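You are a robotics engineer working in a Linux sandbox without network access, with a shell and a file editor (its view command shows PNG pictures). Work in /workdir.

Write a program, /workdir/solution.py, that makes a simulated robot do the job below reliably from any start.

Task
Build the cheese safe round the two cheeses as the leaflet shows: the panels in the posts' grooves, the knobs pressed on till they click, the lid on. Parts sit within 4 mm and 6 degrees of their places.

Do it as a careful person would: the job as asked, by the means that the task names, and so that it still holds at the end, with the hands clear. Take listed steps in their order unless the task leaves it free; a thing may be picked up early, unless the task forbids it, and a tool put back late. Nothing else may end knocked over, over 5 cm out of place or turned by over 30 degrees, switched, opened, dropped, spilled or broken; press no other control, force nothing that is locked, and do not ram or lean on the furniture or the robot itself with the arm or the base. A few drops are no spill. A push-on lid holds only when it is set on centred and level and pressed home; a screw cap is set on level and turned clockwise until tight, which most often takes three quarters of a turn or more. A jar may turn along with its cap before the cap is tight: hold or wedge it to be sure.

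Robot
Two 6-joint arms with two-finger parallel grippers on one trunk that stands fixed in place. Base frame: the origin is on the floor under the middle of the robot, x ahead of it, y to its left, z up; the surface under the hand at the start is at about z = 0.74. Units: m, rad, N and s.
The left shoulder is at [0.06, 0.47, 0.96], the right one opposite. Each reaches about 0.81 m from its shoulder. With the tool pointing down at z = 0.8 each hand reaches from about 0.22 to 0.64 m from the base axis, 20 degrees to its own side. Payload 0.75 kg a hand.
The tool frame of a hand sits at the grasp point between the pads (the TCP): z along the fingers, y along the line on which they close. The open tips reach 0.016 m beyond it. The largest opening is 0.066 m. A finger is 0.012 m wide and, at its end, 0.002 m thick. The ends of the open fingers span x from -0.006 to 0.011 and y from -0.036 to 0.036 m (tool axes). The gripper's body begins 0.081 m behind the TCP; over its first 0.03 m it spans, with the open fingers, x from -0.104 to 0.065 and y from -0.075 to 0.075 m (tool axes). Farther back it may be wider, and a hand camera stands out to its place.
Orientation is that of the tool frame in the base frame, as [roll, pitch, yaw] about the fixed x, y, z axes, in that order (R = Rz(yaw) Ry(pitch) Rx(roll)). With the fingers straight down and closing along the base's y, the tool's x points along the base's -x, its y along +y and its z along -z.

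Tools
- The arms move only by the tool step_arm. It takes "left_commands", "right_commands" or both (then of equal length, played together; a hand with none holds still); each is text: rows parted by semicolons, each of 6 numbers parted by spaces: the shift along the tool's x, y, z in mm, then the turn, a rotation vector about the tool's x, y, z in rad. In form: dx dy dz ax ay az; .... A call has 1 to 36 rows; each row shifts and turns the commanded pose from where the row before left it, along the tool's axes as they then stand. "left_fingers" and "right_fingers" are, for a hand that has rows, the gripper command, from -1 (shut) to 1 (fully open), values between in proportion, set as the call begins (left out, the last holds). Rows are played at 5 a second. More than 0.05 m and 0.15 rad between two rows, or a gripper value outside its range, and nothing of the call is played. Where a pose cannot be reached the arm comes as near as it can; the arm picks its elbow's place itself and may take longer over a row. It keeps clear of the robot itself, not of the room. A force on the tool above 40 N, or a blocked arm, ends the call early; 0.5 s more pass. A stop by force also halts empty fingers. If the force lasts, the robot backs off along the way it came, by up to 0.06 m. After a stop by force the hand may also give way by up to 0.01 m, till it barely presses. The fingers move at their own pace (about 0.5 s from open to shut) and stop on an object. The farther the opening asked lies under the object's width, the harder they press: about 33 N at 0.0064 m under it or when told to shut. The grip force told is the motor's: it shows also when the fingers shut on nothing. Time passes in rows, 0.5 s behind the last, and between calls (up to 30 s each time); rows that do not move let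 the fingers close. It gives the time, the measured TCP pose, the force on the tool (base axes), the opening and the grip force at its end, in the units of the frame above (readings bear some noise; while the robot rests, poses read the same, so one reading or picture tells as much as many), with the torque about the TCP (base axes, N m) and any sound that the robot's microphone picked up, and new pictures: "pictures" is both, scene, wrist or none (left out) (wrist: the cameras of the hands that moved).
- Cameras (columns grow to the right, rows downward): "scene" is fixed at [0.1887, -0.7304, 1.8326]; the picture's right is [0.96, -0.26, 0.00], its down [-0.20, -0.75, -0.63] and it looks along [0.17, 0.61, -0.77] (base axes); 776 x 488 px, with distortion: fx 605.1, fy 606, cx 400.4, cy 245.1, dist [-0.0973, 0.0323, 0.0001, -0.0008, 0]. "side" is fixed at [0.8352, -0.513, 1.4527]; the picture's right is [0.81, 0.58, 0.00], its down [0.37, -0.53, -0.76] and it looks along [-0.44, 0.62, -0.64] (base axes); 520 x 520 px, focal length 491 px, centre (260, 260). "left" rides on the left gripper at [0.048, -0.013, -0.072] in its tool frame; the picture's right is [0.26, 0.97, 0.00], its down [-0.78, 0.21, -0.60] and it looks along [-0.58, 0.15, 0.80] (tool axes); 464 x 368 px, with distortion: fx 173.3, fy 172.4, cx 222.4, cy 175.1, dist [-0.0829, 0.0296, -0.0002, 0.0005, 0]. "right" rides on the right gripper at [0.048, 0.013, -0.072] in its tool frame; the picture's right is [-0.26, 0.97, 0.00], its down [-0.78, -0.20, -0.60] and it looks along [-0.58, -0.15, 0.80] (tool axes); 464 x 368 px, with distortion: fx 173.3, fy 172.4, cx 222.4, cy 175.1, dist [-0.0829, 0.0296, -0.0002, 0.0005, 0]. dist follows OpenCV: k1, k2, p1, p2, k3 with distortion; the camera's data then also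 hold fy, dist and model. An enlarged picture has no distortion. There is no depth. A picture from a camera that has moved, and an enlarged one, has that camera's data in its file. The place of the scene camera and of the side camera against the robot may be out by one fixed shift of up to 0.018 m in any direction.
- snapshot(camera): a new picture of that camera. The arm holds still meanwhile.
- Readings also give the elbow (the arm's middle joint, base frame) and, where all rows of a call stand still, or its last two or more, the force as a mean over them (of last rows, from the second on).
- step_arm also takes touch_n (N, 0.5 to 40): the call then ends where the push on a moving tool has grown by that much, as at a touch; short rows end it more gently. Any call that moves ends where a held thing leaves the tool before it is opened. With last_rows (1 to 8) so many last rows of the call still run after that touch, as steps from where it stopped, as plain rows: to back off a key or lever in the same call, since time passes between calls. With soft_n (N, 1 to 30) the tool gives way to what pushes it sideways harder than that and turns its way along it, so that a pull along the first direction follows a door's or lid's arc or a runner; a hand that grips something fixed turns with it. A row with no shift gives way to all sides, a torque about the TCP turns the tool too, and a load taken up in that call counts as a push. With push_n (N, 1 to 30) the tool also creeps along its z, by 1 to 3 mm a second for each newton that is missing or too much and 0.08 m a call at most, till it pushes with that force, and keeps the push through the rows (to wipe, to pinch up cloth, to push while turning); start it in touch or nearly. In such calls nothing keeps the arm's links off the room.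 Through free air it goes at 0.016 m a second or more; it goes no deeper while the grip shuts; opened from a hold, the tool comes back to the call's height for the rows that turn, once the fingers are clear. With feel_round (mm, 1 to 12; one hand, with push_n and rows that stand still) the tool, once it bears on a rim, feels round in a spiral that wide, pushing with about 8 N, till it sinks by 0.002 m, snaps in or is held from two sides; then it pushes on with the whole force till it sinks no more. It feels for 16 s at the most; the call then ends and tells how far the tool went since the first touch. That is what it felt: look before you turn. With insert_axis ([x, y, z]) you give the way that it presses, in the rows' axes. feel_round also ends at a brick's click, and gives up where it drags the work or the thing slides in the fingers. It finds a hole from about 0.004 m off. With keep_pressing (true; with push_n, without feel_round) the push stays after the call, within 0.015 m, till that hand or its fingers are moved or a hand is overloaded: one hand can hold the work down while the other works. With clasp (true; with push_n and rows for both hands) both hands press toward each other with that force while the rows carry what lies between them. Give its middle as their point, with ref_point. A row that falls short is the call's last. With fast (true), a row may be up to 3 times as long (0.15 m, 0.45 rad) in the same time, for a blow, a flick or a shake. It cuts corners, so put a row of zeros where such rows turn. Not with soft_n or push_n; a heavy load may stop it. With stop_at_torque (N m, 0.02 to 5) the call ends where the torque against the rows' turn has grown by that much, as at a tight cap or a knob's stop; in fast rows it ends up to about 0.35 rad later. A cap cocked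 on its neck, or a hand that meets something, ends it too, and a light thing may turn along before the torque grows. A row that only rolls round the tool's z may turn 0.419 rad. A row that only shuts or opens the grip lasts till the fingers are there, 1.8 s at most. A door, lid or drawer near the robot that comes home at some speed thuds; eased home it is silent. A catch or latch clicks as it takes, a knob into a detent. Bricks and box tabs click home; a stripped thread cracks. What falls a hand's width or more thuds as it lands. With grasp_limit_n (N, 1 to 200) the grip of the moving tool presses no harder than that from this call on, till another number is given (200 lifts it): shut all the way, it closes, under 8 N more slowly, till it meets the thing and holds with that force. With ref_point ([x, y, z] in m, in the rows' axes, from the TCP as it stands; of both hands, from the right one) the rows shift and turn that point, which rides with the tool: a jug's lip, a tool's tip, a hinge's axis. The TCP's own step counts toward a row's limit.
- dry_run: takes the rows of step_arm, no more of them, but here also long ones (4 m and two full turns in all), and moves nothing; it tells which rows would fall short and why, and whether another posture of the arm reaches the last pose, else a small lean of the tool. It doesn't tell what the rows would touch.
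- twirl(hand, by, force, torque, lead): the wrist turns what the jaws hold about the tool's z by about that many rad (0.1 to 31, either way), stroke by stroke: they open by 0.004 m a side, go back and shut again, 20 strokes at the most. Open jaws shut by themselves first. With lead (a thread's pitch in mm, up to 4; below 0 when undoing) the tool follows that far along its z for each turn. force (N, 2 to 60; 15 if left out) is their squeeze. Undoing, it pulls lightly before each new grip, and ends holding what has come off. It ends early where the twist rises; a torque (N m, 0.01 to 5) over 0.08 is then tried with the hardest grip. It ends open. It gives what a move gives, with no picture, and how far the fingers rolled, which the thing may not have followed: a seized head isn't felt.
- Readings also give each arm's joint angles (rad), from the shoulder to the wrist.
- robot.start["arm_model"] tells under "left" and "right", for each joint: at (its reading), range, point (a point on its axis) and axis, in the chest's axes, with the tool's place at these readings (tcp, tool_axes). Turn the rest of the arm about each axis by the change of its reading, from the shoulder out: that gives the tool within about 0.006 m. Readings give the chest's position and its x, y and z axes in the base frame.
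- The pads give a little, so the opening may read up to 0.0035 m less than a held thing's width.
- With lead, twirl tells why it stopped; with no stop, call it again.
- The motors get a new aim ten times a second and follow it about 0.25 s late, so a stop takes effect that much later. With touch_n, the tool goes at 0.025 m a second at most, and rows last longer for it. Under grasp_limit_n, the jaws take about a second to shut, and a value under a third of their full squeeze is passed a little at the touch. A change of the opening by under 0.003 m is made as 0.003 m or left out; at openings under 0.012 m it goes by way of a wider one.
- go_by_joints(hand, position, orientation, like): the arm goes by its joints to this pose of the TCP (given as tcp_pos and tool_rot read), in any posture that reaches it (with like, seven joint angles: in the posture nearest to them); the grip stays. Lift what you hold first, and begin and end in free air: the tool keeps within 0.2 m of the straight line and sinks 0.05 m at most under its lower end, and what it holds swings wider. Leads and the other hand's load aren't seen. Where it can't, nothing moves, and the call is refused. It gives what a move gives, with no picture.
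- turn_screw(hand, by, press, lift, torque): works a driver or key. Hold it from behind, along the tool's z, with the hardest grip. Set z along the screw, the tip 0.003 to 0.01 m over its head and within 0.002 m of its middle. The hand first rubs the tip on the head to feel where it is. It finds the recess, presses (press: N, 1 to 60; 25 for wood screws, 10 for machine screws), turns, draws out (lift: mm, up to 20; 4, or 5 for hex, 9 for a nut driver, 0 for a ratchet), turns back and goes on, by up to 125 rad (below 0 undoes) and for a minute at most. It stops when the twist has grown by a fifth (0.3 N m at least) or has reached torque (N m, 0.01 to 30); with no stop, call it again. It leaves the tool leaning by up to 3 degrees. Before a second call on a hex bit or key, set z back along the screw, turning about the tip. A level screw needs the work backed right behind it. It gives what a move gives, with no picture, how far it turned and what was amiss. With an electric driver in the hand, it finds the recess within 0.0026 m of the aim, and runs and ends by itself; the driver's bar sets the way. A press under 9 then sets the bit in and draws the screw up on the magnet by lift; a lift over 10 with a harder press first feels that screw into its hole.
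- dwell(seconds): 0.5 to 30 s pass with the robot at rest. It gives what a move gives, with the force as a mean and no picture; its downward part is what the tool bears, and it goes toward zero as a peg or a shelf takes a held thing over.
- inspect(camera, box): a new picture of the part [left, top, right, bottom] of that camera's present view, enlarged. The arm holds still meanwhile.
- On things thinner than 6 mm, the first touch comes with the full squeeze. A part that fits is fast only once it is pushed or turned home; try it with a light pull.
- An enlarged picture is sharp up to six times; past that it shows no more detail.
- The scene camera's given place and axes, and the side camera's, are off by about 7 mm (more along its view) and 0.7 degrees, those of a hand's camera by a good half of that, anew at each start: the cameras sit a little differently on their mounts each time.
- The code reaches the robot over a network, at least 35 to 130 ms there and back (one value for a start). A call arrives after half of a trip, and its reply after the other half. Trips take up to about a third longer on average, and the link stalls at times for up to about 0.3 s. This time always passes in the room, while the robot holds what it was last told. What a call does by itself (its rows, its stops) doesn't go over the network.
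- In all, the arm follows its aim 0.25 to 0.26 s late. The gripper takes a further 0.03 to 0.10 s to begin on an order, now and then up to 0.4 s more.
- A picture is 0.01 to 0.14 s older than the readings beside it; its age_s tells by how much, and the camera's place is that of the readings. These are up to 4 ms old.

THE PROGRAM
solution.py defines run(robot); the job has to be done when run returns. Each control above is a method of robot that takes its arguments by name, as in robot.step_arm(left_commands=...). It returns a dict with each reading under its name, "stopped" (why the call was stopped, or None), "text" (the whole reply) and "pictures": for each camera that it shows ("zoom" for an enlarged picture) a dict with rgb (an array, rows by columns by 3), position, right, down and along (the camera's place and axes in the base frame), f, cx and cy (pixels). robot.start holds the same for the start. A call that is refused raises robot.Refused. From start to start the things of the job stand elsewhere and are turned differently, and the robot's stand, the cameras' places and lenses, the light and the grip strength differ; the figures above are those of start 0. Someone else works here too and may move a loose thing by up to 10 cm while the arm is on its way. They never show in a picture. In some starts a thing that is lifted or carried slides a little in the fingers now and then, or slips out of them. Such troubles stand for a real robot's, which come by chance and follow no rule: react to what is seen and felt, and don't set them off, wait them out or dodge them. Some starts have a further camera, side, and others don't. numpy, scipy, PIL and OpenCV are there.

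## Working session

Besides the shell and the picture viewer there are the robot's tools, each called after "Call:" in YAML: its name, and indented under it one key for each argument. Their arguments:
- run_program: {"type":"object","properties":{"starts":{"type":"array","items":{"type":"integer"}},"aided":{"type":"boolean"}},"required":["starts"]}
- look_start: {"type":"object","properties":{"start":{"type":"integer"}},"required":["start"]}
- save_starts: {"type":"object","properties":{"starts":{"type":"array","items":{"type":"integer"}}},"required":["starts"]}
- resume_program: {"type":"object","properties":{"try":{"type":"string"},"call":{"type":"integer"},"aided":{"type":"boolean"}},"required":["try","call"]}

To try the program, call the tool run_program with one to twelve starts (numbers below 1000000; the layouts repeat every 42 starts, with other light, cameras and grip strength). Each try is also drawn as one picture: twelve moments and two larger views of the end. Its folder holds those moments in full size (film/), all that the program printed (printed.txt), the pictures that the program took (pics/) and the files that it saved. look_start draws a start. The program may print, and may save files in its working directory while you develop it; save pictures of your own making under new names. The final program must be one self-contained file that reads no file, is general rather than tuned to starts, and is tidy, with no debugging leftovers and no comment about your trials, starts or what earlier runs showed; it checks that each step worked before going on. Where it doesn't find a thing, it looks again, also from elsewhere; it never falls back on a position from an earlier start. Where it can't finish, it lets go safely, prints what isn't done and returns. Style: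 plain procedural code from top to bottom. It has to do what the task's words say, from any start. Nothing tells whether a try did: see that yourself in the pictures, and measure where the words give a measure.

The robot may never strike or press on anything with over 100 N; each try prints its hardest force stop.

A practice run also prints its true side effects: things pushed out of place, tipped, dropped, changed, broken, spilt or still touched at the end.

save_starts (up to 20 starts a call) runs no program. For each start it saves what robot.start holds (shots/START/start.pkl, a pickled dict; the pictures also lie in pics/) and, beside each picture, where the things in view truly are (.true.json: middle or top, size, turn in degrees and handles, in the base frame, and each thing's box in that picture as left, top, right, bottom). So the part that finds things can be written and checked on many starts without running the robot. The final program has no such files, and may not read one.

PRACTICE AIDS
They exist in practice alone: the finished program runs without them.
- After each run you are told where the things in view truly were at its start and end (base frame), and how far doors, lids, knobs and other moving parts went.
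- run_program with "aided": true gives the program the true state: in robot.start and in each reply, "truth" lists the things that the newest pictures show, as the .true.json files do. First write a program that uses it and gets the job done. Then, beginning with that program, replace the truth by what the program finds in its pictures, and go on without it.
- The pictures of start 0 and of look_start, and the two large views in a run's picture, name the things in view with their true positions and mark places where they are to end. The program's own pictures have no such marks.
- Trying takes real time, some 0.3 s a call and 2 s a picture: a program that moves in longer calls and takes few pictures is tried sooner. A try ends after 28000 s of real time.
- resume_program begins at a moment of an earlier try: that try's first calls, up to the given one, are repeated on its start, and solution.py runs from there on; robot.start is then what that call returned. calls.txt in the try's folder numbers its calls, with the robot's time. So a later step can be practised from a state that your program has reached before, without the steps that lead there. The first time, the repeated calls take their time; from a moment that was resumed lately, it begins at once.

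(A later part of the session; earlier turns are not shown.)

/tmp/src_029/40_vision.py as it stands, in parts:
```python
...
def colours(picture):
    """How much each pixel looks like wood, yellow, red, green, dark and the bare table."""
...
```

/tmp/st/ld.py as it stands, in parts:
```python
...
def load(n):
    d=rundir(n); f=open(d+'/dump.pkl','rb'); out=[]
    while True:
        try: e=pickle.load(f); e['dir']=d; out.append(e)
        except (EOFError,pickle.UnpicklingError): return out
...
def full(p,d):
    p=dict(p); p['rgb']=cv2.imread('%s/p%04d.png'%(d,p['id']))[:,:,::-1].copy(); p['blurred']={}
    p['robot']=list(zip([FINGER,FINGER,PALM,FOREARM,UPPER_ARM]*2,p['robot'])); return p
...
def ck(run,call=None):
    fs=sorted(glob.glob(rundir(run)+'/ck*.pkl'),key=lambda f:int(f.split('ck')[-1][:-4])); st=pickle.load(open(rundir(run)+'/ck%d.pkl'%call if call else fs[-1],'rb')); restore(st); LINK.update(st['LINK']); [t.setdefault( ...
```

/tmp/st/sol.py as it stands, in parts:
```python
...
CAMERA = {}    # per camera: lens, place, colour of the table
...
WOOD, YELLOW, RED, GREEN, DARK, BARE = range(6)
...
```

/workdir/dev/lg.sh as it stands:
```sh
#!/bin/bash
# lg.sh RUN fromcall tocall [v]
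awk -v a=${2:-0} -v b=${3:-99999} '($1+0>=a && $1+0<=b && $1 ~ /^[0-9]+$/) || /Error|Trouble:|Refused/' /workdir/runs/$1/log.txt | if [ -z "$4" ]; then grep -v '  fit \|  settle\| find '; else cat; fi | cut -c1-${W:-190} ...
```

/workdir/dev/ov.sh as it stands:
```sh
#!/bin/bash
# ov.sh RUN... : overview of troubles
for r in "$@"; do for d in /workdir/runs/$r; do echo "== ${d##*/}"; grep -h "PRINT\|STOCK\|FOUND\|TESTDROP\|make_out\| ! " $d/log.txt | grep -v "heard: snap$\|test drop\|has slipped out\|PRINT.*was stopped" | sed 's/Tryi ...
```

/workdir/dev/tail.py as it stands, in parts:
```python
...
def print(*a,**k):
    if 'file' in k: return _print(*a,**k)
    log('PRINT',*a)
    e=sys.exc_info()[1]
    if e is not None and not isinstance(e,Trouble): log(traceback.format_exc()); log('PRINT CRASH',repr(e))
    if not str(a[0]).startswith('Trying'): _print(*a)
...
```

Call:
run_program:
  starts: [220,267,228,229,230,231,232,233,234,235]

```text
start 220: the program ran to its end; ended at 1797 s after 1338 calls; force stops 1, the hardest at 40 N; side effects: none; picture: runs/033_start220/film.png
truly, at the start (base frame, m): cheese safe base middle [0.502, 0.203, 0.754], turned -89.0 degrees; grooved corner post middle [0.366, 0.53, 0.823], turned -84.0 degrees; grooved corner post middle [0.371, 0.474, 0.823], turned -174.0 degrees; grooved corner post middle [0.377, 0.418, 0.823], turned -174.0 degrees; grooved corner post middle [0.383, 0.363, 0.823], turned 6.0 degrees; gauze panel middle [0.338, -0.028, 0.802], turned -83.0 degrees; gauze panel middle [0.38, -0.023, 0.802], turned -83.0 degrees; gauze panel middle [0.422, -0.017, 0.802], turned -83.0 degrees; gauze panel middle [0.463, -0.012, 0.802], turned -83.0 degrees; small clay saucer middle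 [0.342, 0.717, 0.75], turned -12.0 degrees; small hard cheese middle [0.41, -0.223, 0.762], turned 138.0 degrees; small clay saucer middle [0.588, 0.729, 0.75], turned -146.0 degrees; small hard cheese middle [0.633, -0.147, 0.762], turned 149.0 degrees; top frame middle [0.531, 0.49, 0.746], turned -93.0 degrees; green safe lid middle [0.581, -0.023, 0.758], turned -91.0 degrees; red corner knob middle [0.294, 0.532, 0.751], turned 157.0 degrees
truly, at the end (base frame, m): cheese safe base middle [0.521, 0.408, 0.754], turned -85.0 degrees; grooved corner post middle [0.598, 0.5, 0.829], turned -175.0 degrees; grooved corner post middle [0.613, 0.331, 0.829], turned 95.0 degrees; grooved corner post middle [0.428, 0.485, 0.829], turned -85.0 degrees; grooved corner post middle [0.443, 0.316, 0.829], turned 5.0 degrees; gauze panel middle [0.527, 0.323, 0.825], turned 5.0 degrees; gauze panel middle [0.436, 0.401, 0.825], turned -85.0 degrees; gauze panel middle [0.606, 0.416, 0.825], turned -85.0 degrees; small clay saucer middle [0.553, 0.38, 0.76], turned -80.0 degrees; small hard cheese middle [0.557, 0.379, 0.777], turned 132.0 degrees; small clay saucer middle [0.488, 0.436, 0.76], turned -109.0 degrees; small hard cheese middle [0.488, 0.436, 0.777], turned -137.0 degrees; top frame middle [0.521, 0.408, 0.89], turned -85.0 degrees; green safe lid middle [0.521, 0.407, 0.907], turned -85.0 degrees; red corner knob middle [0.428, 0.485, 0.907], turned 153.0 degrees; red corner knob middle [0.443, 0.316, 0.907], turned -145.0 degrees
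The cheese safe is built.

start 267: the program ran to its end; ended at 1909 s after 1506 calls; force stops 0; side effects: none; picture: runs/033_start267/film.png
truly, at the start (base frame, m): cheese safe base middle [0.489, 0.056, 0.754], turned -91.0 degrees; grooved corner post middle [0.367, 0.377, 0.823], turned -88.0 degrees; grooved corner post middle [0.369, 0.321, 0.823], turned -178.0 degrees; grooved corner post middle [0.371, 0.265, 0.823], turned -178.0 degrees; grooved corner post middle [0.373, 0.21, 0.823], turned 2.0 degrees; gauze panel middle [0.309, -0.177, 0.802], turned -87.0 degrees; gauze panel middle [0.35, -0.175, 0.802], turned -87.0 degrees; gauze panel middle [0.392, -0.173, 0.802], turned -87.0 degrees; gauze panel middle [0.434, -0.171, 0.802], turned -87.0 degrees; small clay saucer middle [0.368, 0.532, 0.75], turned -162.0 degrees; small hard cheese middle [0.412, -0.402, 0.762], turned 87.0 degrees; small clay saucer middle [0.624, 0.487, 0.75], turned 127.0 degrees; small hard cheese middle [0.532, -0.298, 0.762], turned 30.0 degrees; top frame middle [0.525, 0.286, 0.746], turned -89.0 degrees; green safe lid middle [0.688, -0.255, 0.758], turned -5.0 degrees; red corner knob middle [0.623, -0.011, 0.751], turned 159.0 degrees
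truly, at the end (base frame, m): cheese safe base middle [0.517, 0.37, 0.754], turned -74.0 degrees; grooved corner post middle [0.621, 0.312, 0.829], turned 106.0 degrees; grooved corner post middle [0.575, 0.475, 0.829], turned -164.0 degrees; grooved corner post middle [0.412, 0.429, 0.829], turned -74.0 degrees; grooved corner post middle [0.458, 0.265, 0.829], turned 15.0 degrees; gauze panel middle [0.598, 0.394, 0.825], turned -74.0 degrees; gauze panel middle [0.435, 0.347, 0.825], turned -74.0 degrees; gauze panel middle [0.54, 0.288, 0.825], turned 16.0 degrees; gauze panel middle [0.494, 0.452, 0.825], turned 16.0 degrees; small clay saucer middle [0.48, 0.391, 0.76], turned 124.0 degrees; small hard cheese middle [0.48, 0.391, 0.777], turned 173.0 degrees; small clay saucer middle [0.554, 0.348, 0.76], turned 148.0 degrees; small hard cheese middle [0.555, 0.35, 0.777], turned 98.0 degrees; top frame middle [0.517, 0.37, 0.89], turned -74.0 degrees; green safe lid middle [0.517, 0.371, 0.907], turned 16.0 degrees; red corner knob middle [0.458, 0.265, 0.907], turned -146.0 degrees
The cheese safe is built.

start 228: the program ran to its end; ended at 1949 s after 1569 calls; force stops 0; side effects: none; picture: runs/033_start228/film.png
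truly, at the start (base frame, m): cheese safe base middle [0.537, 0.053, 0.754], turned -88.0 degrees; grooved corner post middle [0.327, 0.385, 0.823], turned -93.0 degrees; grooved corner post middle [0.325, 0.33, 0.823], turned 177.0 degrees; grooved corner post middle [0.322, 0.274, 0.823], turned 177.0 degrees; grooved corner post middle [0.32, 0.218, 0.823], turned -3.0 degrees; gauze panel middle [0.311, -0.195, 0.802], turned -92.0 degrees; gauze panel middle [0.353, -0.197, 0.802], turned -92.0 degrees; gauze panel middle [0.395, -0.198, 0.802], turned -92.0 degrees; gauze panel middle [0.437, -0.199, 0.802], turned -92.0 degrees; small clay saucer middle [0.322, 0.529, 0.75], turned -121.0 degrees; small hard cheese middle [0.405, -0.362, 0.762], turned 137.0 degrees; small clay saucer middle [0.572, 0.484, 0.75], turned -4.0 degrees; small hard cheese middle [0.541, -0.29, 0.762], turned -77.0 degrees; top frame middle [0.514, 0.291, 0.746], turned 172.0 degrees; green safe lid middle [0.555, -0.151, 0.758], turned -91.0 degrees; red corner knob middle [0.349, 0.075, 0.751], turned 88.0 degrees
truly, at the end (base frame, m): cheese safe base middle [0.462, 0.251, 0.754], turned -93.0 degrees; grooved corner post middle [0.551, 0.332, 0.829], turned 177.0 degrees; grooved corner post middle [0.542, 0.162, 0.829], turned 87.0 degrees; grooved corner post middle [0.381, 0.341, 0.829], turned -93.0 degrees; grooved corner post middle [0.372, 0.171, 0.829], turned -3.0 degrees; gauze panel middle [0.547, 0.247, 0.825], turned 87.0 degrees; gauze panel middle [0.377, 0.255, 0.825], turned -93.0 degrees; gauze panel middle [0.457, 0.166, 0.825], turned -3.0 degrees; gauze panel middle [0.466, 0.336, 0.825], turned -3.0 degrees; small clay saucer middle [0.431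, 0.283, 0.76], turned 125.0 degrees; small clay saucer middle [0.49, 0.219, 0.76], turned -98.0 degrees; small hard cheese middle [0.492, 0.219, 0.777], turned -32.0 degrees; top frame middle [0.461, 0.251, 0.89], turned 177.0 degrees; green safe lid middle [0.46, 0.25, 0.907], turned -93.0 degrees; red corner knob middle [0.542, 0.162, 0.907], turned 45.0 degrees; red corner knob middle [0.381, 0.34, 0.907], turned -115.0 degrees
The cheese safe is built.

start 229: the program ran to its end; ended at 2263 s after 1876 calls; force stops 0; side effects: none; picture: runs/033_start229/film.png
truly, at the start (base frame, m): cheese safe base middle [0.554, 0.001, 0.754], turned -87.0 degrees; grooved corner post middle [0.416, 0.324, 0.823], turned -105.0 degrees; grooved corner post middle [0.401, 0.269, 0.823], turned 165.0 degrees; grooved corner post middle [0.387, 0.215, 0.823], turned 165.0 degrees; grooved corner post middle [0.373, 0.161, 0.823], turned -15.0 degrees; gauze panel middle [0.378, -0.246, 0.802], turned -75.0 degrees; gauze panel middle [0.419, -0.235, 0.802], turned -75.0 degrees; gauze panel middle [0.459, -0.224, 0.802], turned -75.0 degrees; gauze panel middle [0.5, -0.213, 0.802], turned -75.0 degrees; small clay saucer middle [0.403, 0.435, 0.75], turned 54.0 degrees; small hard cheese middle [0.593, -0.431, 0.762], turned 139.0 degrees; small clay saucer middle [0.635, 0.424, 0.75], turned -9.0 degrees; small hard cheese middle [0.476, -0.472, 0.762], turned 59.0 degrees; top frame middle [0.574, 0.241, 0.746], turned -6.0 degrees; green safe lid middle [0.668, -0.267, 0.758], turned 78.0 degrees; red corner knob middle [0.359, 0.022, 0.751], turned -136.0 degrees
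truly, at the end (base frame, m): cheese safe base middle [0.558, 0.405, 0.754], turned -70.0 degrees; grooved corner post middle [0.61, 0.514, 0.829], turned -160.0 degrees; grooved corner post middle [0.666, 0.354, 0.829], turned 109.0 degrees; grooved corner post middle [0.45, 0.457, 0.829], turned -70.0 degrees; grooved corner post middle [0.506, 0.297, 0.829], turned 19.0 degrees; gauze panel middle [0.586, 0.325, 0.825], turned -160.0 degrees; gauze panel middle [0.638, 0.434, 0.825], turned -71.0 degrees; gauze panel middle [0.529, 0.485, 0.825], turned -160.0 degrees; small clay saucer middle [0.519, 0.424, 0.76], turned -140.0 degrees; small hard cheese middle [0.519, 0.425, 0.777], turned -44.0 degrees; small clay saucer middle [0.596, 0.385, 0.76], turned 19.0 degrees; small hard cheese middle [0.598, 0.387, 0.777], turned 170.0 degrees; top frame middle [0.559, 0.405, 0.89], turned 20.0 degrees; green safe lid middle [0.557, 0.406, 0.907], turned 110.0 degrees; red corner knob middle [0.666, 0.354, 0.907], turned -147.0 degrees; red corner knob middle [0.61, 0.514, 0.907], turned 103.0 degrees
The cheese safe is built.

start 230: the program ran to its end; ended at 2184 s after 1619 calls; force stops 0; side effects: none; picture: runs/033_start230/film.png
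truly, at the start (base frame, m): cheese safe base middle [0.503, 0.245, 0.754], turned -95.0 degrees; grooved corner post middle [0.343, 0.514, 0.823], turned -94.0 degrees; grooved corner post middle [0.34, 0.458, 0.823], turned 176.0 degrees; grooved corner post middle [0.336, 0.402, 0.823], turned 176.0 degrees; grooved corner post middle [0.333, 0.346, 0.823], turned -4.0 degrees; gauze panel middle [0.332, -0.028, 0.802], turned -90.0 degrees; gauze panel middle [0.374, -0.028, 0.802], turned -90.0 degrees; gauze panel middle [0.416, -0.028, 0.802], turned -90.0 degrees; gauze panel middle [0.458, -0.028, 0.802], turned -90.0 degrees; small clay saucer middle [0.487, 0.683, 0.75], turned 76.0 degrees; small hard cheese middle [0.352, -0.255, 0.762], turned -46.0 degrees; small clay saucer middle [0.339, 0.698, 0.75], turned -18.0 degrees; small hard cheese middle [0.53, -0.278, 0.762], turned -137.0 degrees; top frame middle [0.512, 0.502, 0.746], turned -3.0 degrees; green safe lid middle [0.591, -0.006, 0.758], turned -72.0 degrees; red corner knob middle [0.354, 0.251, 0.751], turned -70.0 degrees
truly, at the end (base frame, m): cheese safe base middle [0.478, 0.396, 0.754], turned -94.0 degrees; grooved corner post middle [0.569, 0.476, 0.829], turned 177.0 degrees; grooved corner post middle [0.388, 0.317, 0.829], turned -4.0 degrees; grooved corner post middle [0.399, 0.486, 0.829], turned -94.0 degrees; grooved corner post middle [0.558, 0.306, 0.829], turned 86.0 degrees; gauze panel middle [0.484, 0.481, 0.825], turned -3.0 degrees; gauze panel middle [0.472, 0.311, 0.825], turned -4.0 degrees; gauze panel middle [0.564, 0.391, 0.825], turned -93.0 degrees; gauze panel middle [0.394, 0.401, 0.825], turned -94.0 degrees; small clay saucer middle [0.506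, 0.363, 0.76], turned 0.0 degrees; small hard cheese middle [0.45, 0.429, 0.777], turned 87.0 degrees; small clay saucer middle [0.45, 0.428, 0.76], turned -50.0 degrees; small hard cheese middle [0.509, 0.363, 0.777], turned -26.0 degrees; top frame middle [0.479, 0.397, 0.89], turned 86.0 degrees; green safe lid middle [0.479, 0.397, 0.907], turned -93.0 degrees; red corner knob middle [0.569, 0.476, 0.907], turned 65.0 degrees
The cheese safe is built.

start 231: the program ran to its end; ended at 2348 s after 1818 calls; force stops 0; side effects: none; picture: runs/033_start231/film.png
truly, at the start (base frame, m): cheese safe base middle [0.557, 0.013, 0.754], turned -88.0 degrees; grooved corner post middle [0.433, 0.331, 0.823], turned -94.0 degrees; grooved corner post middle [0.429, 0.275, 0.823], turned 176.0 degrees; grooved corner post middle [0.426, 0.219, 0.823], turned 176.0 degrees; grooved corner post middle [0.423, 0.163, 0.823], turned -4.0 degrees; gauze panel middle [0.364, -0.223, 0.802], turned -90.0 degrees; gauze panel middle [0.406, -0.224, 0.802], turned -90.0 degrees; gauze panel middle [0.448, -0.224, 0.802], turned -90.0 degrees; gauze panel middle [0.49, -0.224, 0.802], turned -90.0 degrees; small clay saucer middle [0.385, 0.433, 0.75], turned -101.0 degrees; small hard cheese middle [0.562, -0.482, 0.762], turned -22.0 degrees; small clay saucer middle [0.603, 0.513, 0.75], turned 173.0 degrees; small hard cheese middle [0.472, -0.378, 0.762], turned 27.0 degrees; top frame middle [0.597, 0.321, 0.746], turned -98.0 degrees; green safe lid middle [0.628, -0.264, 0.758], turned 1.0 degrees; red corner knob middle [0.371, 0.104, 0.751], turned -48.0 degrees
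truly, at the end (base frame, m): cheese safe base middle [0.478, 0.469, 0.754], turned -87.0 degrees; grooved corner post middle [0.399, 0.379, 0.829], turned 3.0 degrees; grooved corner post middle [0.558, 0.559, 0.829], turned -177.0 degrees; grooved corner post middle [0.389, 0.549, 0.829], turned -87.0 degrees; grooved corner post middle [0.568, 0.389, 0.829], turned 93.0 degrees; gauze panel middle [0.564, 0.475, 0.825], turned -87.0 degrees; gauze panel middle [0.473, 0.554, 0.825], turned 4.0 degrees; gauze panel middle [0.484, 0.384, 0.825], turned 3.0 degrees; small clay saucer middle [0.51, 0.44, 0.76], turned -48.0 degrees; small hard cheese middle [0.446, 0.498, 0.777], turned 113.0 degrees; small hard cheese middle [0.512, 0.439, 0.777], turned 79.0 degrees; top frame middle [0.478, 0.47, 0.89], turned 93.0 degrees; green safe lid middle [0.478, 0.47, 0.907], turned 3.0 degrees; red corner knob middle [0.389, 0.549, 0.907], turned 48.0 degrees; red corner knob middle [0.399, 0.379, 0.907], turned 59.0 degrees; red corner knob middle [0.558, 0.559, 0.907], turned 100.0 degrees
The cheese safe is built.

start 232: the program ran to its end; ended at 3050 s after 1862 calls; force stops 0; side effects: none; picture: runs/033_start232/film.png
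truly, at the start (base frame, m): cheese safe base middle [0.508, 0.039, 0.754], turned -88.0 degrees; grooved corner post middle [0.35, 0.37, 0.823], turned -99.0 degrees; grooved corner post middle [0.34, 0.315, 0.823], turned 171.0 degrees; grooved corner post middle [0.331, 0.259, 0.823], turned 171.0 degrees; grooved corner post middle [0.322, 0.204, 0.823], turned -9.0 degrees; gauze panel middle [0.332, -0.178, 0.802], turned -90.0 degrees; gauze panel middle [0.374, -0.178, 0.802], turned -90.0 degrees; gauze panel middle [0.416, -0.178, 0.802], turned -90.0 degrees; gauze panel middle [0.458, -0.178, 0.802], turned -90.0 degrees; small clay saucer middle [0.376, 0.558, 0.75], turned 51.0 degrees; small hard cheese middle [0.508, -0.32, 0.762], turned -179.0 degrees; small clay saucer middle [0.522, 0.523, 0.75], turned -52.0 degrees; small hard cheese middle [0.397, -0.349, 0.762], turned -137.0 degrees; top frame middle [0.526, 0.276, 0.746], turned 99.0 degrees; green safe lid middle [0.57, -0.165, 0.758], turned -86.0 degrees; red corner knob middle [0.491, 0.44, 0.751], turned 39.0 degrees
truly, at the end (base frame, m): cheese safe base middle [0.484, 0.293, 0.754], turned -100.0 degrees; grooved corner post middle [0.553, 0.195, 0.829], turned 80.0 degrees; grooved corner post middle [0.582, 0.362, 0.829], turned 170.0 degrees; grooved corner post middle [0.415, 0.391, 0.829], turned -100.0 degrees; grooved corner post middle [0.386, 0.224, 0.829], turned -10.0 degrees; gauze panel middle [0.568, 0.279, 0.825], turned -100.0 degrees; gauze panel middle [0.4, 0.308, 0.825], turned -100.0 degrees; gauze panel middle [0.469, 0.209, 0.825], turned -10.0 degrees; gauze panel middle [0.499, 0.376, 0.825], turned -10.0 degrees; small clay saucer middle [0.458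, 0.328, 0.76], turned -28.0 degrees; small hard cheese middle [0.511, 0.256, 0.777], turned 102.0 degrees; small clay saucer middle [0.509, 0.257, 0.76], turned -171.0 degrees; small hard cheese middle [0.46, 0.33, 0.777], turned 83.0 degrees; top frame middle [0.485, 0.292, 0.89], turned -100.0 degrees; green safe lid middle [0.527, 0.501, 0.758], turned -10.0 degrees; red corner knob middle [0.553, 0.195, 0.907], turned -17.0 degrees
Giving up: the base is not where it was.
Not done: 1 of 1 lids not in place.

start 233: the program ran to its end; ended at 1735 s after 1397 calls; force stops 0; side effects: none; picture: runs/033_start233/film.png
truly, at the start (base frame, m): cheese safe base middle [0.551, 0.14, 0.754], turned 9.0 degrees; grooved corner post middle [0.322, 0.473, 0.823], turned -89.0 degrees; grooved corner post middle [0.323, 0.417, 0.823], turned -179.0 degrees; grooved corner post middle [0.324, 0.361, 0.823], turned -179.0 degrees; grooved corner post middle [0.326, 0.305, 0.823], turned 1.0 degrees; gauze panel middle [0.333, -0.124, 0.802], turned -83.0 degrees; gauze panel middle [0.375, -0.119, 0.802], turned -83.0 degrees; gauze panel middle [0.417, -0.114, 0.802], turned -83.0 degrees; gauze panel middle [0.458, -0.108, 0.802], turned -83.0 degrees; small clay saucer middle [0.362, 0.622, 0.75], turned 51.0 degrees; small hard cheese middle [0.346, -0.281, 0.762], turned 24.0 degrees; small clay saucer middle [0.516, 0.612, 0.75], turned -99.0 degrees; small hard cheese middle [0.509, -0.333, 0.762], turned -31.0 degrees; top frame middle [0.548, 0.403, 0.746], turned -95.0 degrees; green safe lid middle [0.582, -0.093, 0.758], turned -87.0 degrees; red corner knob middle [0.392, 0.129, 0.751], turned 123.0 degrees
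truly, at the end (base frame, m): cheese safe base middle [0.48, 0.355, 0.754], turned 1.0 degrees; grooved corner post middle [0.562, 0.442, 0.829], turned -179.0 degrees; grooved corner post middle [0.567, 0.273, 0.829], turned 91.0 degrees; grooved corner post middle [0.392, 0.438, 0.829], turned -88.0 degrees; grooved corner post middle [0.397, 0.268, 0.829], turned 1.0 degrees; gauze panel middle [0.482, 0.27, 0.825], turned 2.0 degrees; gauze panel middle [0.395, 0.353, 0.825], turned -88.0 degrees; gauze panel middle [0.477, 0.441, 0.825], turned 1.0 degrees; small clay saucer middle [0.451, 0.323, 0.76], turned 13.0 degrees; small hard cheese middle [0.45, 0.324, 0.777], turned -15.0 degrees; small clay saucer middle [0.511, 0.386, 0.76], turned -157.0 degrees; small hard cheese middle [0.511, 0.387, 0.777], turned 72.0 degrees; top frame middle [0.48, 0.355, 0.89], turned -89.0 degrees; green safe lid middle [0.48, 0.356, 0.907], turned -89.0 degrees; red corner knob middle [0.567, 0.273, 0.907], turned 156.0 degrees; red corner knob middle [0.562, 0.442, 0.907], turned 130.0 degrees
The cheese safe is built.

start 234: the program ran to its end; ended at 1812 s after 1443 calls; force stops 0; side effects: none; picture: runs/033_start234/film.png
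truly, at the start (base frame, m): cheese safe base middle [0.465, 0.168, 0.754], turned -97.0 degrees; grooved corner post middle [0.383, 0.492, 0.823], turned -104.0 degrees; grooved corner post middle [0.369, 0.438, 0.823], turned 166.0 degrees; grooved corner post middle [0.356, 0.384, 0.823], turned 166.0 degrees; grooved corner post middle [0.342, 0.33, 0.823], turned -14.0 degrees; gauze panel middle [0.328, -0.075, 0.802], turned -85.0 degrees; gauze panel middle [0.37, -0.071, 0.802], turned -85.0 degrees; gauze panel middle [0.412, -0.068, 0.802], turned -85.0 degrees; gauze panel middle [0.453, -0.064, 0.802], turned -85.0 degrees; small clay saucer middle [0.368, 0.671, 0.75], turned -71.0 degrees; small hard cheese middle [0.413, -0.25, 0.762], turned -56.0 degrees; small clay saucer middle [0.506, 0.662, 0.75], turned -66.0 degrees; small hard cheese middle [0.56, -0.271, 0.762], turned -51.0 degrees; top frame middle [0.688, 0.435, 0.746], turned 108.0 degrees; green safe lid middle [0.583, -0.096, 0.758], turned -90.0 degrees; red corner knob middle [0.351, 0.582, 0.751], turned -21.0 degrees
truly, at the end (base frame, m): cheese safe base middle [0.488, 0.331, 0.754], turned -104.0 degrees; grooved corner post middle [0.59, 0.393, 0.829], turned 166.0 degrees; grooved corner post middle [0.385, 0.269, 0.829], turned -14.0 degrees; grooved corner post middle [0.425, 0.434, 0.829], turned -104.0 degrees; grooved corner post middle [0.55, 0.229, 0.829], turned 76.0 degrees; gauze panel middle [0.507, 0.414, 0.825], turned -14.0 degrees; gauze panel middle [0.467, 0.249, 0.825], turned -14.0 degrees; gauze panel middle [0.405, 0.351, 0.825], turned -104.0 degrees; gauze panel middle [0.57, 0.311, 0.825], turned -104.0 degrees; small clay saucer middle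 [0.465, 0.368, 0.76], turned -114.0 degrees; small hard cheese middle [0.465, 0.369, 0.777], turned -80.0 degrees; small clay saucer middle [0.509, 0.294, 0.76], turned -133.0 degrees; small hard cheese middle [0.511, 0.294, 0.777], turned 42.0 degrees; top frame middle [0.488, 0.331, 0.89], turned -14.0 degrees; green safe lid middle [0.489, 0.331, 0.907], turned -104.0 degrees; red corner knob middle [0.59, 0.393, 0.907], turned -35.0 degrees
The cheese safe is built.

start 235: the program ran to its end; ended at 1890 s after 1559 calls; force stops 0; side effects: none; picture: runs/033_start235/film.png
truly, at the start (base frame, m): cheese safe base middle [0.468, 0.045, 0.754], turned -88.0 degrees; grooved corner post middle [0.371, 0.361, 0.823], turned -94.0 degrees; grooved corner post middle [0.366, 0.305, 0.823], turned 176.0 degrees; grooved corner post middle [0.362, 0.25, 0.823], turned 176.0 degrees; grooved corner post middle [0.358, 0.194, 0.823], turned -4.0 degrees; gauze panel middle [0.317, -0.195, 0.802], turned -85.0 degrees; gauze panel middle [0.359, -0.191, 0.802], turned -85.0 degrees; gauze panel middle [0.401, -0.187, 0.802], turned -85.0 degrees; gauze panel middle [0.443, -0.183, 0.802], turned -85.0 degrees; small clay saucer middle [0.397, 0.533, 0.75], turned -69.0 degrees; small hard cheese middle [0.393, -0.365, 0.762], turned 64.0 degrees; small clay saucer middle [0.506, 0.482, 0.75], turned 99.0 degrees; small hard cheese middle [0.615, -0.327, 0.762], turned -177.0 degrees; top frame middle [0.561, 0.274, 0.746], turned -91.0 degrees; green safe lid middle [0.599, -0.165, 0.758], turned -106.0 degrees; red corner knob middle [0.409, 0.453, 0.751], turned -119.0 degrees
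truly, at the end (base frame, m): cheese safe base middle [0.516, 0.281, 0.754], turned -89.0 degrees; grooved corner post middle [0.602, 0.198, 0.829], turned 92.0 degrees; grooved corner post middle [0.598, 0.368, 0.829], turned -179.0 degrees; grooved corner post middle [0.428, 0.364, 0.829], turned -89.0 degrees; grooved corner post middle [0.432, 0.194, 0.829], turned 1.0 degrees; gauze panel middle [0.6, 0.283, 0.825], turned -89.0 degrees; gauze panel middle [0.43, 0.279, 0.825], turned -89.0 degrees; gauze panel middle [0.516, 0.196, 0.825], turned 1.0 degrees; gauze panel middle [0.513, 0.365, 0.825], turned 1.0 degrees; small hard cheese middle [0.548, 0.249, 0.777], turned 117.0 degrees; small clay saucer middle [0.548, 0.25, 0.76], turned 88.0 degrees; small hard cheese middle [0.485, 0.31, 0.777], turned -105.0 degrees; top frame middle [0.516, 0.28, 0.89], turned -89.0 degrees; green safe lid middle [0.516, 0.279, 0.907], turned -89.0 degrees; red corner knob middle [0.432, 0.194, 0.907], turned 162.0 degrees; red corner knob middle [0.602, 0.198, 0.907], turned -57.0 degrees
The cheese safe is built.
```

```bash
cd /workdir
W=130 N=9 bash dev/ov.sh '033_*' | grep -v "make_out\|is built" | sed 's/askew /a/; s/ on None//; s/PRINT //; s/ TRUE None//'; grep -c . dev/o69.txt; grep FAIL dev/o69.txt | cut -c1-400
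```

```text
== 033_start220
 842 1189 the panel cannot be set in with this grip.
 847 1190 ! step_arm stopped in row 7 (left hand): the force on the tool passed its limit at 40 N (the readings are from after the
 854 1197 STOCK moved [('panel_rack', array([441.4, -7.5, 741.4]))]
 861 1204 the panel_rack has moved.
== 033_start228
 468 665 ! step_arm stopped in row 7 (right hand): the held thing left the tool
 496 709 FOUND cheese [ 397.6 -360.9 762.8] lean 0 aFalse
== 033_start229
 674 915 the cheese does not go into its place.
== 033_start230
 892 1107 ! step_arm stopped in row 8 (left hand): the held thing left the tool
== 033_start231
1132 1513 the base has moved.
1143 1525 the panel does not sit right.
1169 1564 FOUND panel [419.5 475.1 828.2] lean 90 aTrue
1223 1648 STOCK moved [('base', array([475.1, 472.3, 740.3]))]
1223 1648 the base has moved.
== 033_start232
 394 676 the base has moved.
 402 682 the base is not where it was.
 426 745 FOUND base [484.2 300.8 754.3] lean 0 aFalse
 958 1423 the base is not where it was.
 983 1467 FOUND base [484.3 300.7 753.9] lean 0 aFalse
1202 1746 the base is not where it was.
1244 1864 FOUND base [484.1 300.7 753.9] lean 0 aFalse
1302 1942 the base is not where it was.
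1329 2004 FOUND base [483.9 300.5 753.6] lean 0 aFalse
== 033_start233
== 033_start234
 187 318 ! step_arm stopped in row 6 (left hand): the held thing left the tool
 215 360 FOUND saucer [368.5 662.9 751.6] lean 0 aFalse
1256 1568 STOCK moved [('knob', array([ 389.1, -232.5, 738.8]))]
1256 1568 the knob has moved.
== 033_start235
== 033_start267
1
```

```bash
cd /workdir && cut -c1-200 dev/o69.txt; pgrep -fa t69 | head -3; W=150 bash dev/lg.sh 033_start232 380 403 v | grep -v settle | head -20;  W=150 bash dev/lg.sh 033_start232 1190 1203 v | grep "fit base\|PRINT\|appro" | head; sed -n 1,75p dev/src/40_vision.py
```

```text
bash: line 118: setsid: command not found
 381 660 lower 0.0 [ 1.2 -2.4 2.4 12.3 7.4 -0. ] F [-1.9 2.1 2.3]
 386 666 closed 46.4 32.7
 389 669 fit cheese 1 [389] m0.87 s0.89 c0.79 n233 [ -0.3 0.3 1.3 -28.4 -39.7 -3.2]
 389 669 grip moved 3.1 w 46.4
 389 669 set_into left
 389 669 ===== set cpu 73 wall 658
 392 676 fit cheese 1 [392] m0.86 s0.89 c0.93 n203 [ 0.1 -0.1 0.2 13.4 -4.7 2.8]
 392 676 grip moved 0.8 w 46.4
 393 676 fit base 4 [392, 393] m0.58 s0.66 c0.70 n820 [ 0.1 -0.5 0.3 1.7 1. 1.1]
 393 676 fit cheese 1 [392, 393] m0.84 s0.86 c0.94 n334 [ 0.1 0. 0. -2.7 -8.9 -3.4]
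 393 676 fit base 1 [392, 393] m0.57 s0.72 c0.60 n723 [-0.3 -0.4 0.4 0.5 0. -1.8]
 393 676 fit cheese 1 [392, 393] m0.84 s0.86 c0.94 n334 [ 0.1 -0. 0. -3.8 -9.7 -2.6]
 393 676 fit base 4 [392, 393] m0.60 s0.66 c0.69 n818 [ 0.1 -0.5 0.2 5.4 2.8 3.1]
 393 676 fit cheese 1 [392, 393] m0.84 s0.86 c0.94 n334 [ 0.1 -0. 0. -2.9 -9. -4.8]
 394 676 fit base 4 [394] m0.52 s0.48 c0.49 n606 [ -0.9 2.2 1. 0. 0.3 -26.5]
 394 676 find base 0.05 [496.1 313.9 741. ] 103.8
 394 676 PRINT Trying again: the base has moved.
 394 676 ===== recover cpu 74 wall 667
 397 678 fit base 4 [397] m0.54 s0.50 c0.51 n591 [ -0.8 -0.8 -0.1 0.2 0.3 -29. ]
 397 678 fit base 4 [396] m0.00 s0.00 c0.00 n0 [0. 0. 0. 0. 0. 0.]
1201 1746 fit base 10 [1200, 1201] m0.65 s0.61 c0.46 n390 [ 0.2 -0.2 -0.5 1.2 -0.9 3. ]
1201 1746 fit base 1 [1200, 1201] m0.51 s0.60 c0.25 n176 [-0.2 1.1 -0.5 -0.3 0.1 5.7]
1201 1746 fit base 10 [1200, 1201] m0.67 s0.62 c0.46 n383 [ 0.6 0.1 -0.5 4.7 -4.3 4.9]
1202 1746 PRINT Trying again: the base is not where it was.
# ---------------------------------------------------------------- pictures

def lens_of(picture):
    return dict(f=np.array([picture['f'], picture.get('fy', picture['f'])]), dist=picture.get('dist'),
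                centre=np.array([picture['cx'], picture['cy']]), size=np.array(picture['rgb'].shape[1::-1]))


def place_of(picture):
    axes = np.array([picture['right'], picture['down'], picture['along']]).T
    return pose(Rotation.from_matrix(axes).as_matrix(), picture['position'])


def pixels(lens, points):
    """Pixels of points given in the camera's frame; far outside the picture for those out of sight."""
    xy = points[:, :2] / np.maximum(points[:, 2:], 1e-4)
    if lens['dist'] is not None:
        k1, k2, p1, p2, _ = lens['dist']
        x, y = np.clip(xy, -3, 3).T
        r2 = x * x + y * y
        g = 1 + k1 * r2 + k2 * r2 * r2
        xy = np.c_[x * g + 2 * p1 * x * y + p2 * (r2 + 2 * x * x), y * g + p1 * (r2 + 2 * y * y) + 2 * p2 * x * y]
    return np.where(points[:, 2:] > 0.005, np.clip(xy * lens['f'] + lens['centre'], -1e4, 1e4), -1e4)


def inside(lens, uv, border=3):
    return np.all((uv > border) & (uv < lens['size'] - 1 - border), 1)


def camera_pose(name, q=None):
    return tool_at(name, q) @ eye_of(name) if name in HANDS else CAMERA[name]['pose']


def take_picture(name, points=None, border=8):
    """A picture from a camera: its whole view, or enlarged round the points (None if they are out of sight)."""
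    if points is None:
        picture = LINK['robot'].snapshot(camera=name)['pictures'][name]
    else:
        lens = CAMERA[name]['lens']
        uv = pixels(lens, apply(inv(camera_pose(name)), points))
        uv = uv[inside(lens, uv, -20)]
        if len(uv) < 3:
            return None
        low, high = uv.min(0) - border, uv.max(0) + border
        half = np.maximum((high - low) / 2, lens['size'] / 12)
        low, high = np.maximum((low + high) / 2 - half, 0), np.minimum((low + high) / 2 + half, lens['size'])
        picture = LINK['robot'].inspect(camera=name, box=[int(v) for v in (*low, *high)])['pictures']['zoom']
    return dict(name=name, rgb=picture['rgb'], lens=lens_of(picture), pose=camera_pose(name), blurred={},
                q=ARM[name]['q'] if name in HANDS else None, robot=arm_shapes('left') + arm_shapes('right'))


def note_table_colour(picture):
    """The table's colour in a camera's whole view is its white for all later pictures."""
    spots = np.array([(x, y, TABLE) for x in np.arange(0.3, 0.68, 0.01) for y in np.arange(-0.4, 0.7, 0.01)])
    uv = pixels(picture['lens'], apply(inv(picture['pose']), spots))
    u, v = uv[inside(picture['lens'], uv)].astype(int).T
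    rgb = picture['rgb'][v, u] + 2.0
    pale = (rgb.min(1) > 0.6 * rgb.max(1)) & (rgb.max(1) > 70)
    CAMERA[picture['name']]['white'] = np.median(rgb[pale], 0) if pale.sum() > 50 else np.array([160.0, 150, 135])


def colours(picture):
    """How much each pixel looks like wood, yellow, red, green, dark and the bare table."""
    if 'colours' not in picture:
        rgb = (cv2.GaussianBlur(picture['rgb'].astype(np.float32), (0, 0), 0.7) + 2) / CAMERA[picture['name']]['white']
        r, g, b = np.moveaxis(rgb, 2, 0)
        hue = np.degrees(np.arctan2(0.866 * (g - b), r - (g + b) / 2))
        hue = np.where(hue < -90, hue + 360, hue)
        value = rgb.max(2)
        strength = 1 - rgb.min(2) / value
        band = lambda *edges: np.interp(hue, edges, (0, 1, 1, 0))
        vivid = np.interp(strength, (0.25, 0.42), (0, 1)) * np.interp(value, (0.08, 0.16), (0, 1))
        green = np.interp(strength, (0.14, 0.28), (0, 1)) * np.interp(value, (0.05, 0.1), (0, 1)) * band(80, 110, 185, 205)
        pale = (1 - vivid) * (1 - green)
        lit = np.interp(value, (0.36, 0.56), (0, 1))
        picture['colours'] = np.dstack([vivid * band(12, 21, 45, 54), vivid * band(26, 34, 65, 75),
```

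```bash
cd /tmp/st && export OMP_NUM_THREADS=1 OPENBLAS_NUM_THREADS=1 && (nohup sh -c 'seq 1 110 | xargs -n 1 -P 1 timeout 900 python t69.py' > /workdir/dev/o69.txt 2>&1 &) ; cd /workdir/dev && sed -n 76,80p src/40_vision.py && cat > t70.py <<'E'
from ld import *
D=load(sys.argv[1]); ck(sys.argv[1]); print({k:v['white'] for k,v in CAMERA.items()}); ims=[]
for i in map(int,sys.argv[2:]):
    e=[e for e in D if e['tag']=='pic' and e['pic'] and e['pic']['id']==i][0]; p=full(e['pic'],e['dir']); c=colours(p)
    f=lambda im:cv2.resize(im,(380,300),interpolation=cv2.INTER_AREA)
    ims.append(np.vstack([f(p['rgb'][:,:,::-1]),f((c[...,[WOOD,GREEN,RED]]*255).astype(np.uint8))]))
cv2.imwrite('m1.png',np.hstack(ims))
E
python t70.py 033_start232 393 394 1201
```

```text
                                        vivid * band(-25, -12, 17, 25), green, pale * (1 - lit), pale * lit]).astype(np.float32)
    return picture['colours']


def lit(picture):
{'right': array([152., 142., 130.]), 'left': array([142., 133., 120.])}
```

View /workdir/dev/m1.png

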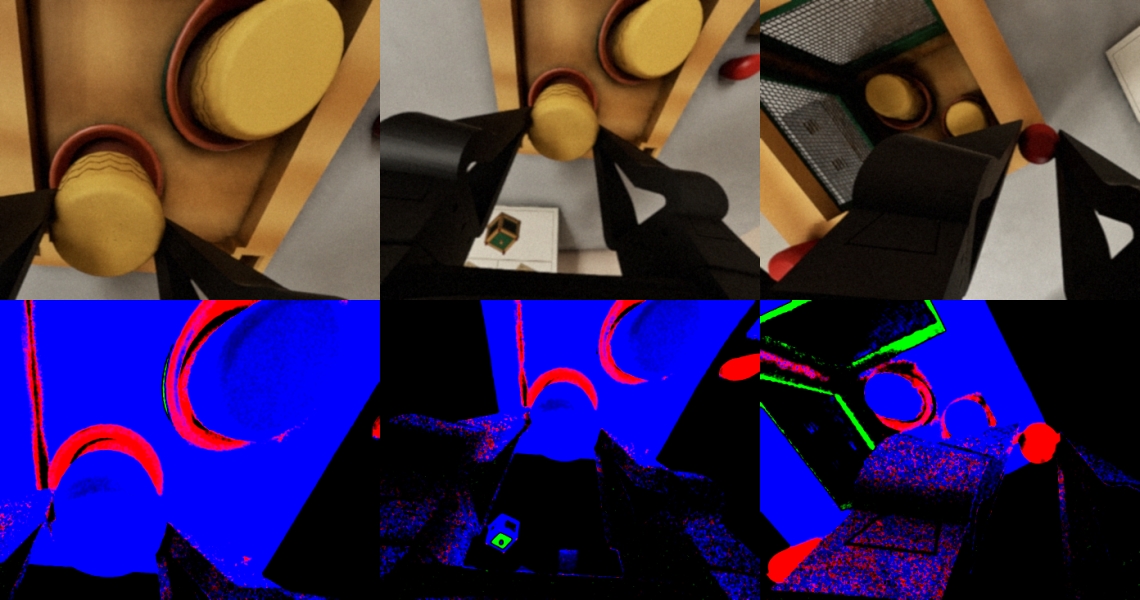

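```bash
cd /workdir && sed -n 80,215p dev/src/40_vision.py; W=150 bash dev/lg.sh 033_start232 95 112 v | grep -v "settle\| find " | awk '{k=$1; if(c[k]++<3 || /sight/) print}' | tail -12
```

```text
def lit(picture):
    """Where the picture has light enough to show edges."""
    if 'lit' not in picture:
        value = (cv2.blur(picture['rgb'], (4, 4)) / CAMERA[picture['name']]['white']).max(2)
        picture['lit'] = cv2.dilate(value, np.ones((17, 17), np.uint8)) > 0.22
    return picture['lit']


def blurred(picture, level):
    """The picture with shadows evened out and colour stressed, blurred for a search at this level."""
    if level not in picture['blurred']:
        root = np.sqrt(cv2.GaussianBlur(picture['rgb'].astype(np.float32), (0, 0), 0.7 * 2 ** level) + 4)
        picture['blurred'][level] = 2 * root - root.mean(2, keepdims=True)
    return picture['blurred'][level]


# ---------------------------------------------------------------- fitting edge models

def shapes_of(things):
    return [(SHAPE[thing['kind']], thing['pose']) for thing in things]


def edge_samples(items, picture, others, most=700):
    """Points on the edges of (shape, pose) pairs that the picture should show.

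    Gives the points, their pixels, the edge normals in the picture (pointing into the shape) and their colours.
    """
    lens, view, eye = picture['lens'], inv(picture['pose']), picture['pose'][:3, 3]
    E = np.concatenate([np.concatenate([apply(T, s['edges'][:, :2]), s['edges'][:, 2:] @ T[:3, :3].T], 1) for s, T in items])
    tint = np.concatenate([shape['tint'] for shape, _ in items])
    facing = (E[:, 2:] * unit(eye - E[:, :2].mean(1))[:, None]).sum(2)
    shown = (facing.prod(1) < 0) | np.concatenate([shape['sharp'] for shape, _ in items]) & (facing.min(1) > 0)
    E, tint = E[shown], tint[shown]
    length = norm(unit(E[:, 0] - eye) - unit(E[:, 1] - eye)) * lens['f'][0]
    total = np.r_[0, np.cumsum(length)]
    at = np.arange(0.5, total[-1], max(np.clip(total[-1] / 40, 1, 3), total[-1] / (4 * most)))
    k = np.searchsorted(total, at) - 1
    X = E[k, 0] + (E[k, 1] - E[k, 0]) * ((at - total[k]) / length[k])[:, None]
    uv = pixels(lens, apply(view, X))
    keep = np.flatnonzero(inside(lens, uv))
    keep = keep[lit(picture)[uv[keep, 1].astype(int), uv[keep, 0].astype(int)]]
    keep = keep[~hidden(X[keep], eye, solids(items + others + picture['robot']))]
    keep = keep[::len(keep) // most + 1]
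    X, k = X[keep], k[keep]
    uv = pixels(lens, apply(view, X))
    normal = unit(pixels(lens, apply(view, X + 1e-4 * unit(E[k, 1] - E[k, 0]))) - uv)[:, ::-1] * (1, -1)
    inward = pixels(lens, apply(view, X - 1e-4 * (E[k, 2] + E[k, 3]))) - uv
    return X, uv, normal * np.where((normal * inward).sum(1) < 0, -1, 1)[:, None], tint[k]


def tint_at(picture, uv, tint):
    u, v = np.moveaxis(np.clip(np.round(uv), 0, picture['lens']['size'] - 1).astype(int), -1, 0)
    return colours(picture)[v, u, tint] + 0.8 * (tint == DARK) * colours(picture)[v, u, BARE]


def edge_candidates(picture, uv, normal, tint, sigma):
    """The strongest picture edges along each normal, within 3 sigma: their offsets (pixels) and weights."""
    level = int(max(0, np.ceil(np.log2(sigma / 3))))
    step = 0.5 * 2 ** level
    n = int(3 * sigma / step) + 6
    offsets = np.arange(-n, n + 1) * step
    profile = 0
    for aside in (-3 * step, 0, 3 * step):
        g = (uv[:, None] + normal[:, None] * offsets[:, None] + aside * normal[:, None, ::-1] * (1, -1)).astype(np.float32)
        profile = profile + cv2.remap(blurred(picture, level), g[..., 0], g[..., 1], cv2.INTER_LINEAR,
                                      borderMode=cv2.BORDER_REPLICATE) / 3
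    slope = norm(profile[:, 2:] - profile[:, :-2])
    before, here, after = slope[:, :-2], slope[:, 1:-1], slope[:, 2:]
    peaks = np.where((here > before) & (here >= after) & (here > 0.15), here, 0)
    best = np.argsort(-peaks, 1)[:, :5]
    before, peaks, after = (np.take_along_axis(a, best, 1) for a in (before, peaks, after))
    found = offsets[2:-2][best] + (peaks > 0) * 0.5 * step * (before - after) / np.minimum(before - 2 * peaks + after, -1e-6)
    own = tint_at(picture, uv[:, None] + normal[:, None] * (found + 1 + 2 * step)[..., None], tint[:, None])
    return found, np.minimum(peaks, 1) * (0.25 + 0.75 * own)


def edge_equations(items, frame, offset, picture, slip, others, width):
    """What a picture says about a body's motion in frame and about the picture's own slip, linearised.

    Gives the derivatives, the offsets of the candidate edges, their weights, and how well the colour agrees.
    """
    X, uv, normal, tint = edge_samples(items, picture, others)
    if len(X) < 12:
        return None
    seen = apply(inv(picture['pose']), X)
    scale = picture['lens']['f'][0] / seen[:, 2:]
    uv = uv + slip * scale
    sigma = max(0.8, width * MM * np.median(scale))
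    found, weight = edge_candidates(picture, uv, normal, tint, sigma)
    push = (np.c_[normal, -(normal * seen[:, :2]).sum(1) / seen[:, 2]] * scale) @ picture['pose'][:3, :3].T @ frame[:3, :3]
    J = np.c_[push, np.cross(apply(inv(frame), X) - offset, push), normal * scale]
    return J / sigma, found / sigma, weight, tint_at(picture, uv + 2 * normal, tint)


def fit_bodies(bodies, pictures, others, widths, gauge=None):
    """Moves bodies till their edges lie on those in the pictures, searching the given widths (mm) one by one.

    A body is a list of (shape, pose) pairs, a frame, and how far it may be off along and about that frame's axes.
    Pictures from other cameras than gauge may be off by a slip of their own.  Gives for each body its motion, the
    share of its edge points that were matched (match is the worst over the level directions), the share that has
    the right colour, and the spread of the motion.
    """
    slips = np.repeat([1e-6 if gauge in (None, picture['name']) else 1.5 * MM for picture in pictures], 2)
    prior = np.diag(np.concatenate([spread for _, _, spread in bodies] + [slips]) ** -2.0)
    x, first = np.zeros(len(prior)), 6 * len(bodies)
    motions = lambda: [frame @ twist(x[6 * b:6 * b + 6]) @ inv(frame) for b, (_, frame, _) in enumerate(bodies)]
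    for width in widths:
        moved = [[(shape, motion @ T) for shape, T in body[0]] for body, motion in zip(bodies, motions())]
        parts = [(np.zeros((0, len(x))), np.zeros((0, 5)), np.zeros((0, 5)), np.zeros(0), np.zeros(0), np.zeros(0))]
        for b, i in itertools.product(range(len(bodies)), range(len(pictures))):
            columns = np.r_[6 * b:6 * b + 6, first + 2 * i:first + 2 * i + 2]
            rest = list(others) + [item for items in moved[:b] + moved[b + 1:] for item in items]
            part = edge_equations(moved[b], bodies[b][1], x[columns[:3]], pictures[i], x[columns[6:]], rest, width)
            if part:
                n = len(part[0])
                parts.append((part[0] @ np.eye(len(x))[columns], *part[1:], np.full(n, b), np.full(n, min(1 / 6, 15 / n))))
        J, found, weight, own, body, trust = (np.concatenate(a) for a in zip(*parts))
        step = np.zeros(len(x))
        for _ in range(6):
            w = weight * np.exp(-0.5 * (found - (J @ step)[:, None]) ** 2)
            w /= w.sum(1, keepdims=True) + 0.08
            info = J.T @ (J * (trust * w.sum(1))[:, None]) + prior
            step = np.linalg.solve(info, J.T @ (trust * (w * found).sum(1)) - prior @ x)
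        x += step
    results = []
    for b, motion in enumerate(motions()):
        level, block = J[body == b, 6 * b:6 * b + 2], slice(6 * b, 6 * b + 6)
        matched = np.linalg.solve(level.T @ level + np.eye(2), level.T @ (level * w.sum(1)[body == b, None]))
        results.append(dict(motion=motion, match=np.linalg.eigvals(matched).real.min(), count=len(level),
                            share=w[body == b].sum() / max(1, len(level)),
                            colour=own[body == b].sum() / max(1, len(level)), spread=inv(info)[block, block]))
    return results


def fit_edges(items, pictures, frame, spread, others=(), widths=(4, 2.5, 1.5, 1, 0.6, 0.4, 0.3), gauge=None):
    return fit_bodies([(items, frame, spread)], pictures, others, widths, gauge)[0]
 103 204 fit base 1 [103] m0.37 s0.46 c0.52 n491 [ -2.6 -4.5 0.6 32.8 -4.2 -35.8]
 103 204 fit base 1 [103] m0.58 s0.63 c0.56 n423 [ 1.9 -1.4 11.6 0.9 -1.3 -14.8]
 104 204 fit base 1 [104] m0.60 s0.63 c0.71 n532 [-6.3 7.6 5.9 6.7 -3.3 4.6]
 104 204 fit base 1 [104] m0.21 s0.26 c0.52 n605 [ -1.4 -8.5 -2.3 33.4 -1. -17.2]
 104 204 fit base 1 [104] m0.59 s0.63 c0.71 n532 [ -4.2 6.1 17.3 7.4 -4.8 -10.4]
 104 204 no sight scene
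 105 204 fit base 1 [105] m0.50 s0.63 c0.31 n61 [ -7.4 -2.2 -4. -7.6 -16.3 -32.2]
 105 204 fit base 1 [105] m0.45 s0.57 c0.12 n35 [ 2.4 -0.6 5. -2.2 -9.4 -17.5]
 106 204 fit base 1 [106] m0.28 s0.38 c0.38 n327 [ -2.2 -4. 1.4 -16.6 -24.4 -14. ]
 106 204 fit base 1 [106] m0.28 s0.36 c0.36 n334 [ -7.2 -3.5 -1.8 1.6 2.6 -24.5]
 106 204 fit base 1 [106] m0.38 s0.49 c0.39 n196 [ 2.6 2.6 0.6 65.6 -36.3 -38.4]
 106 204 no sight side
```

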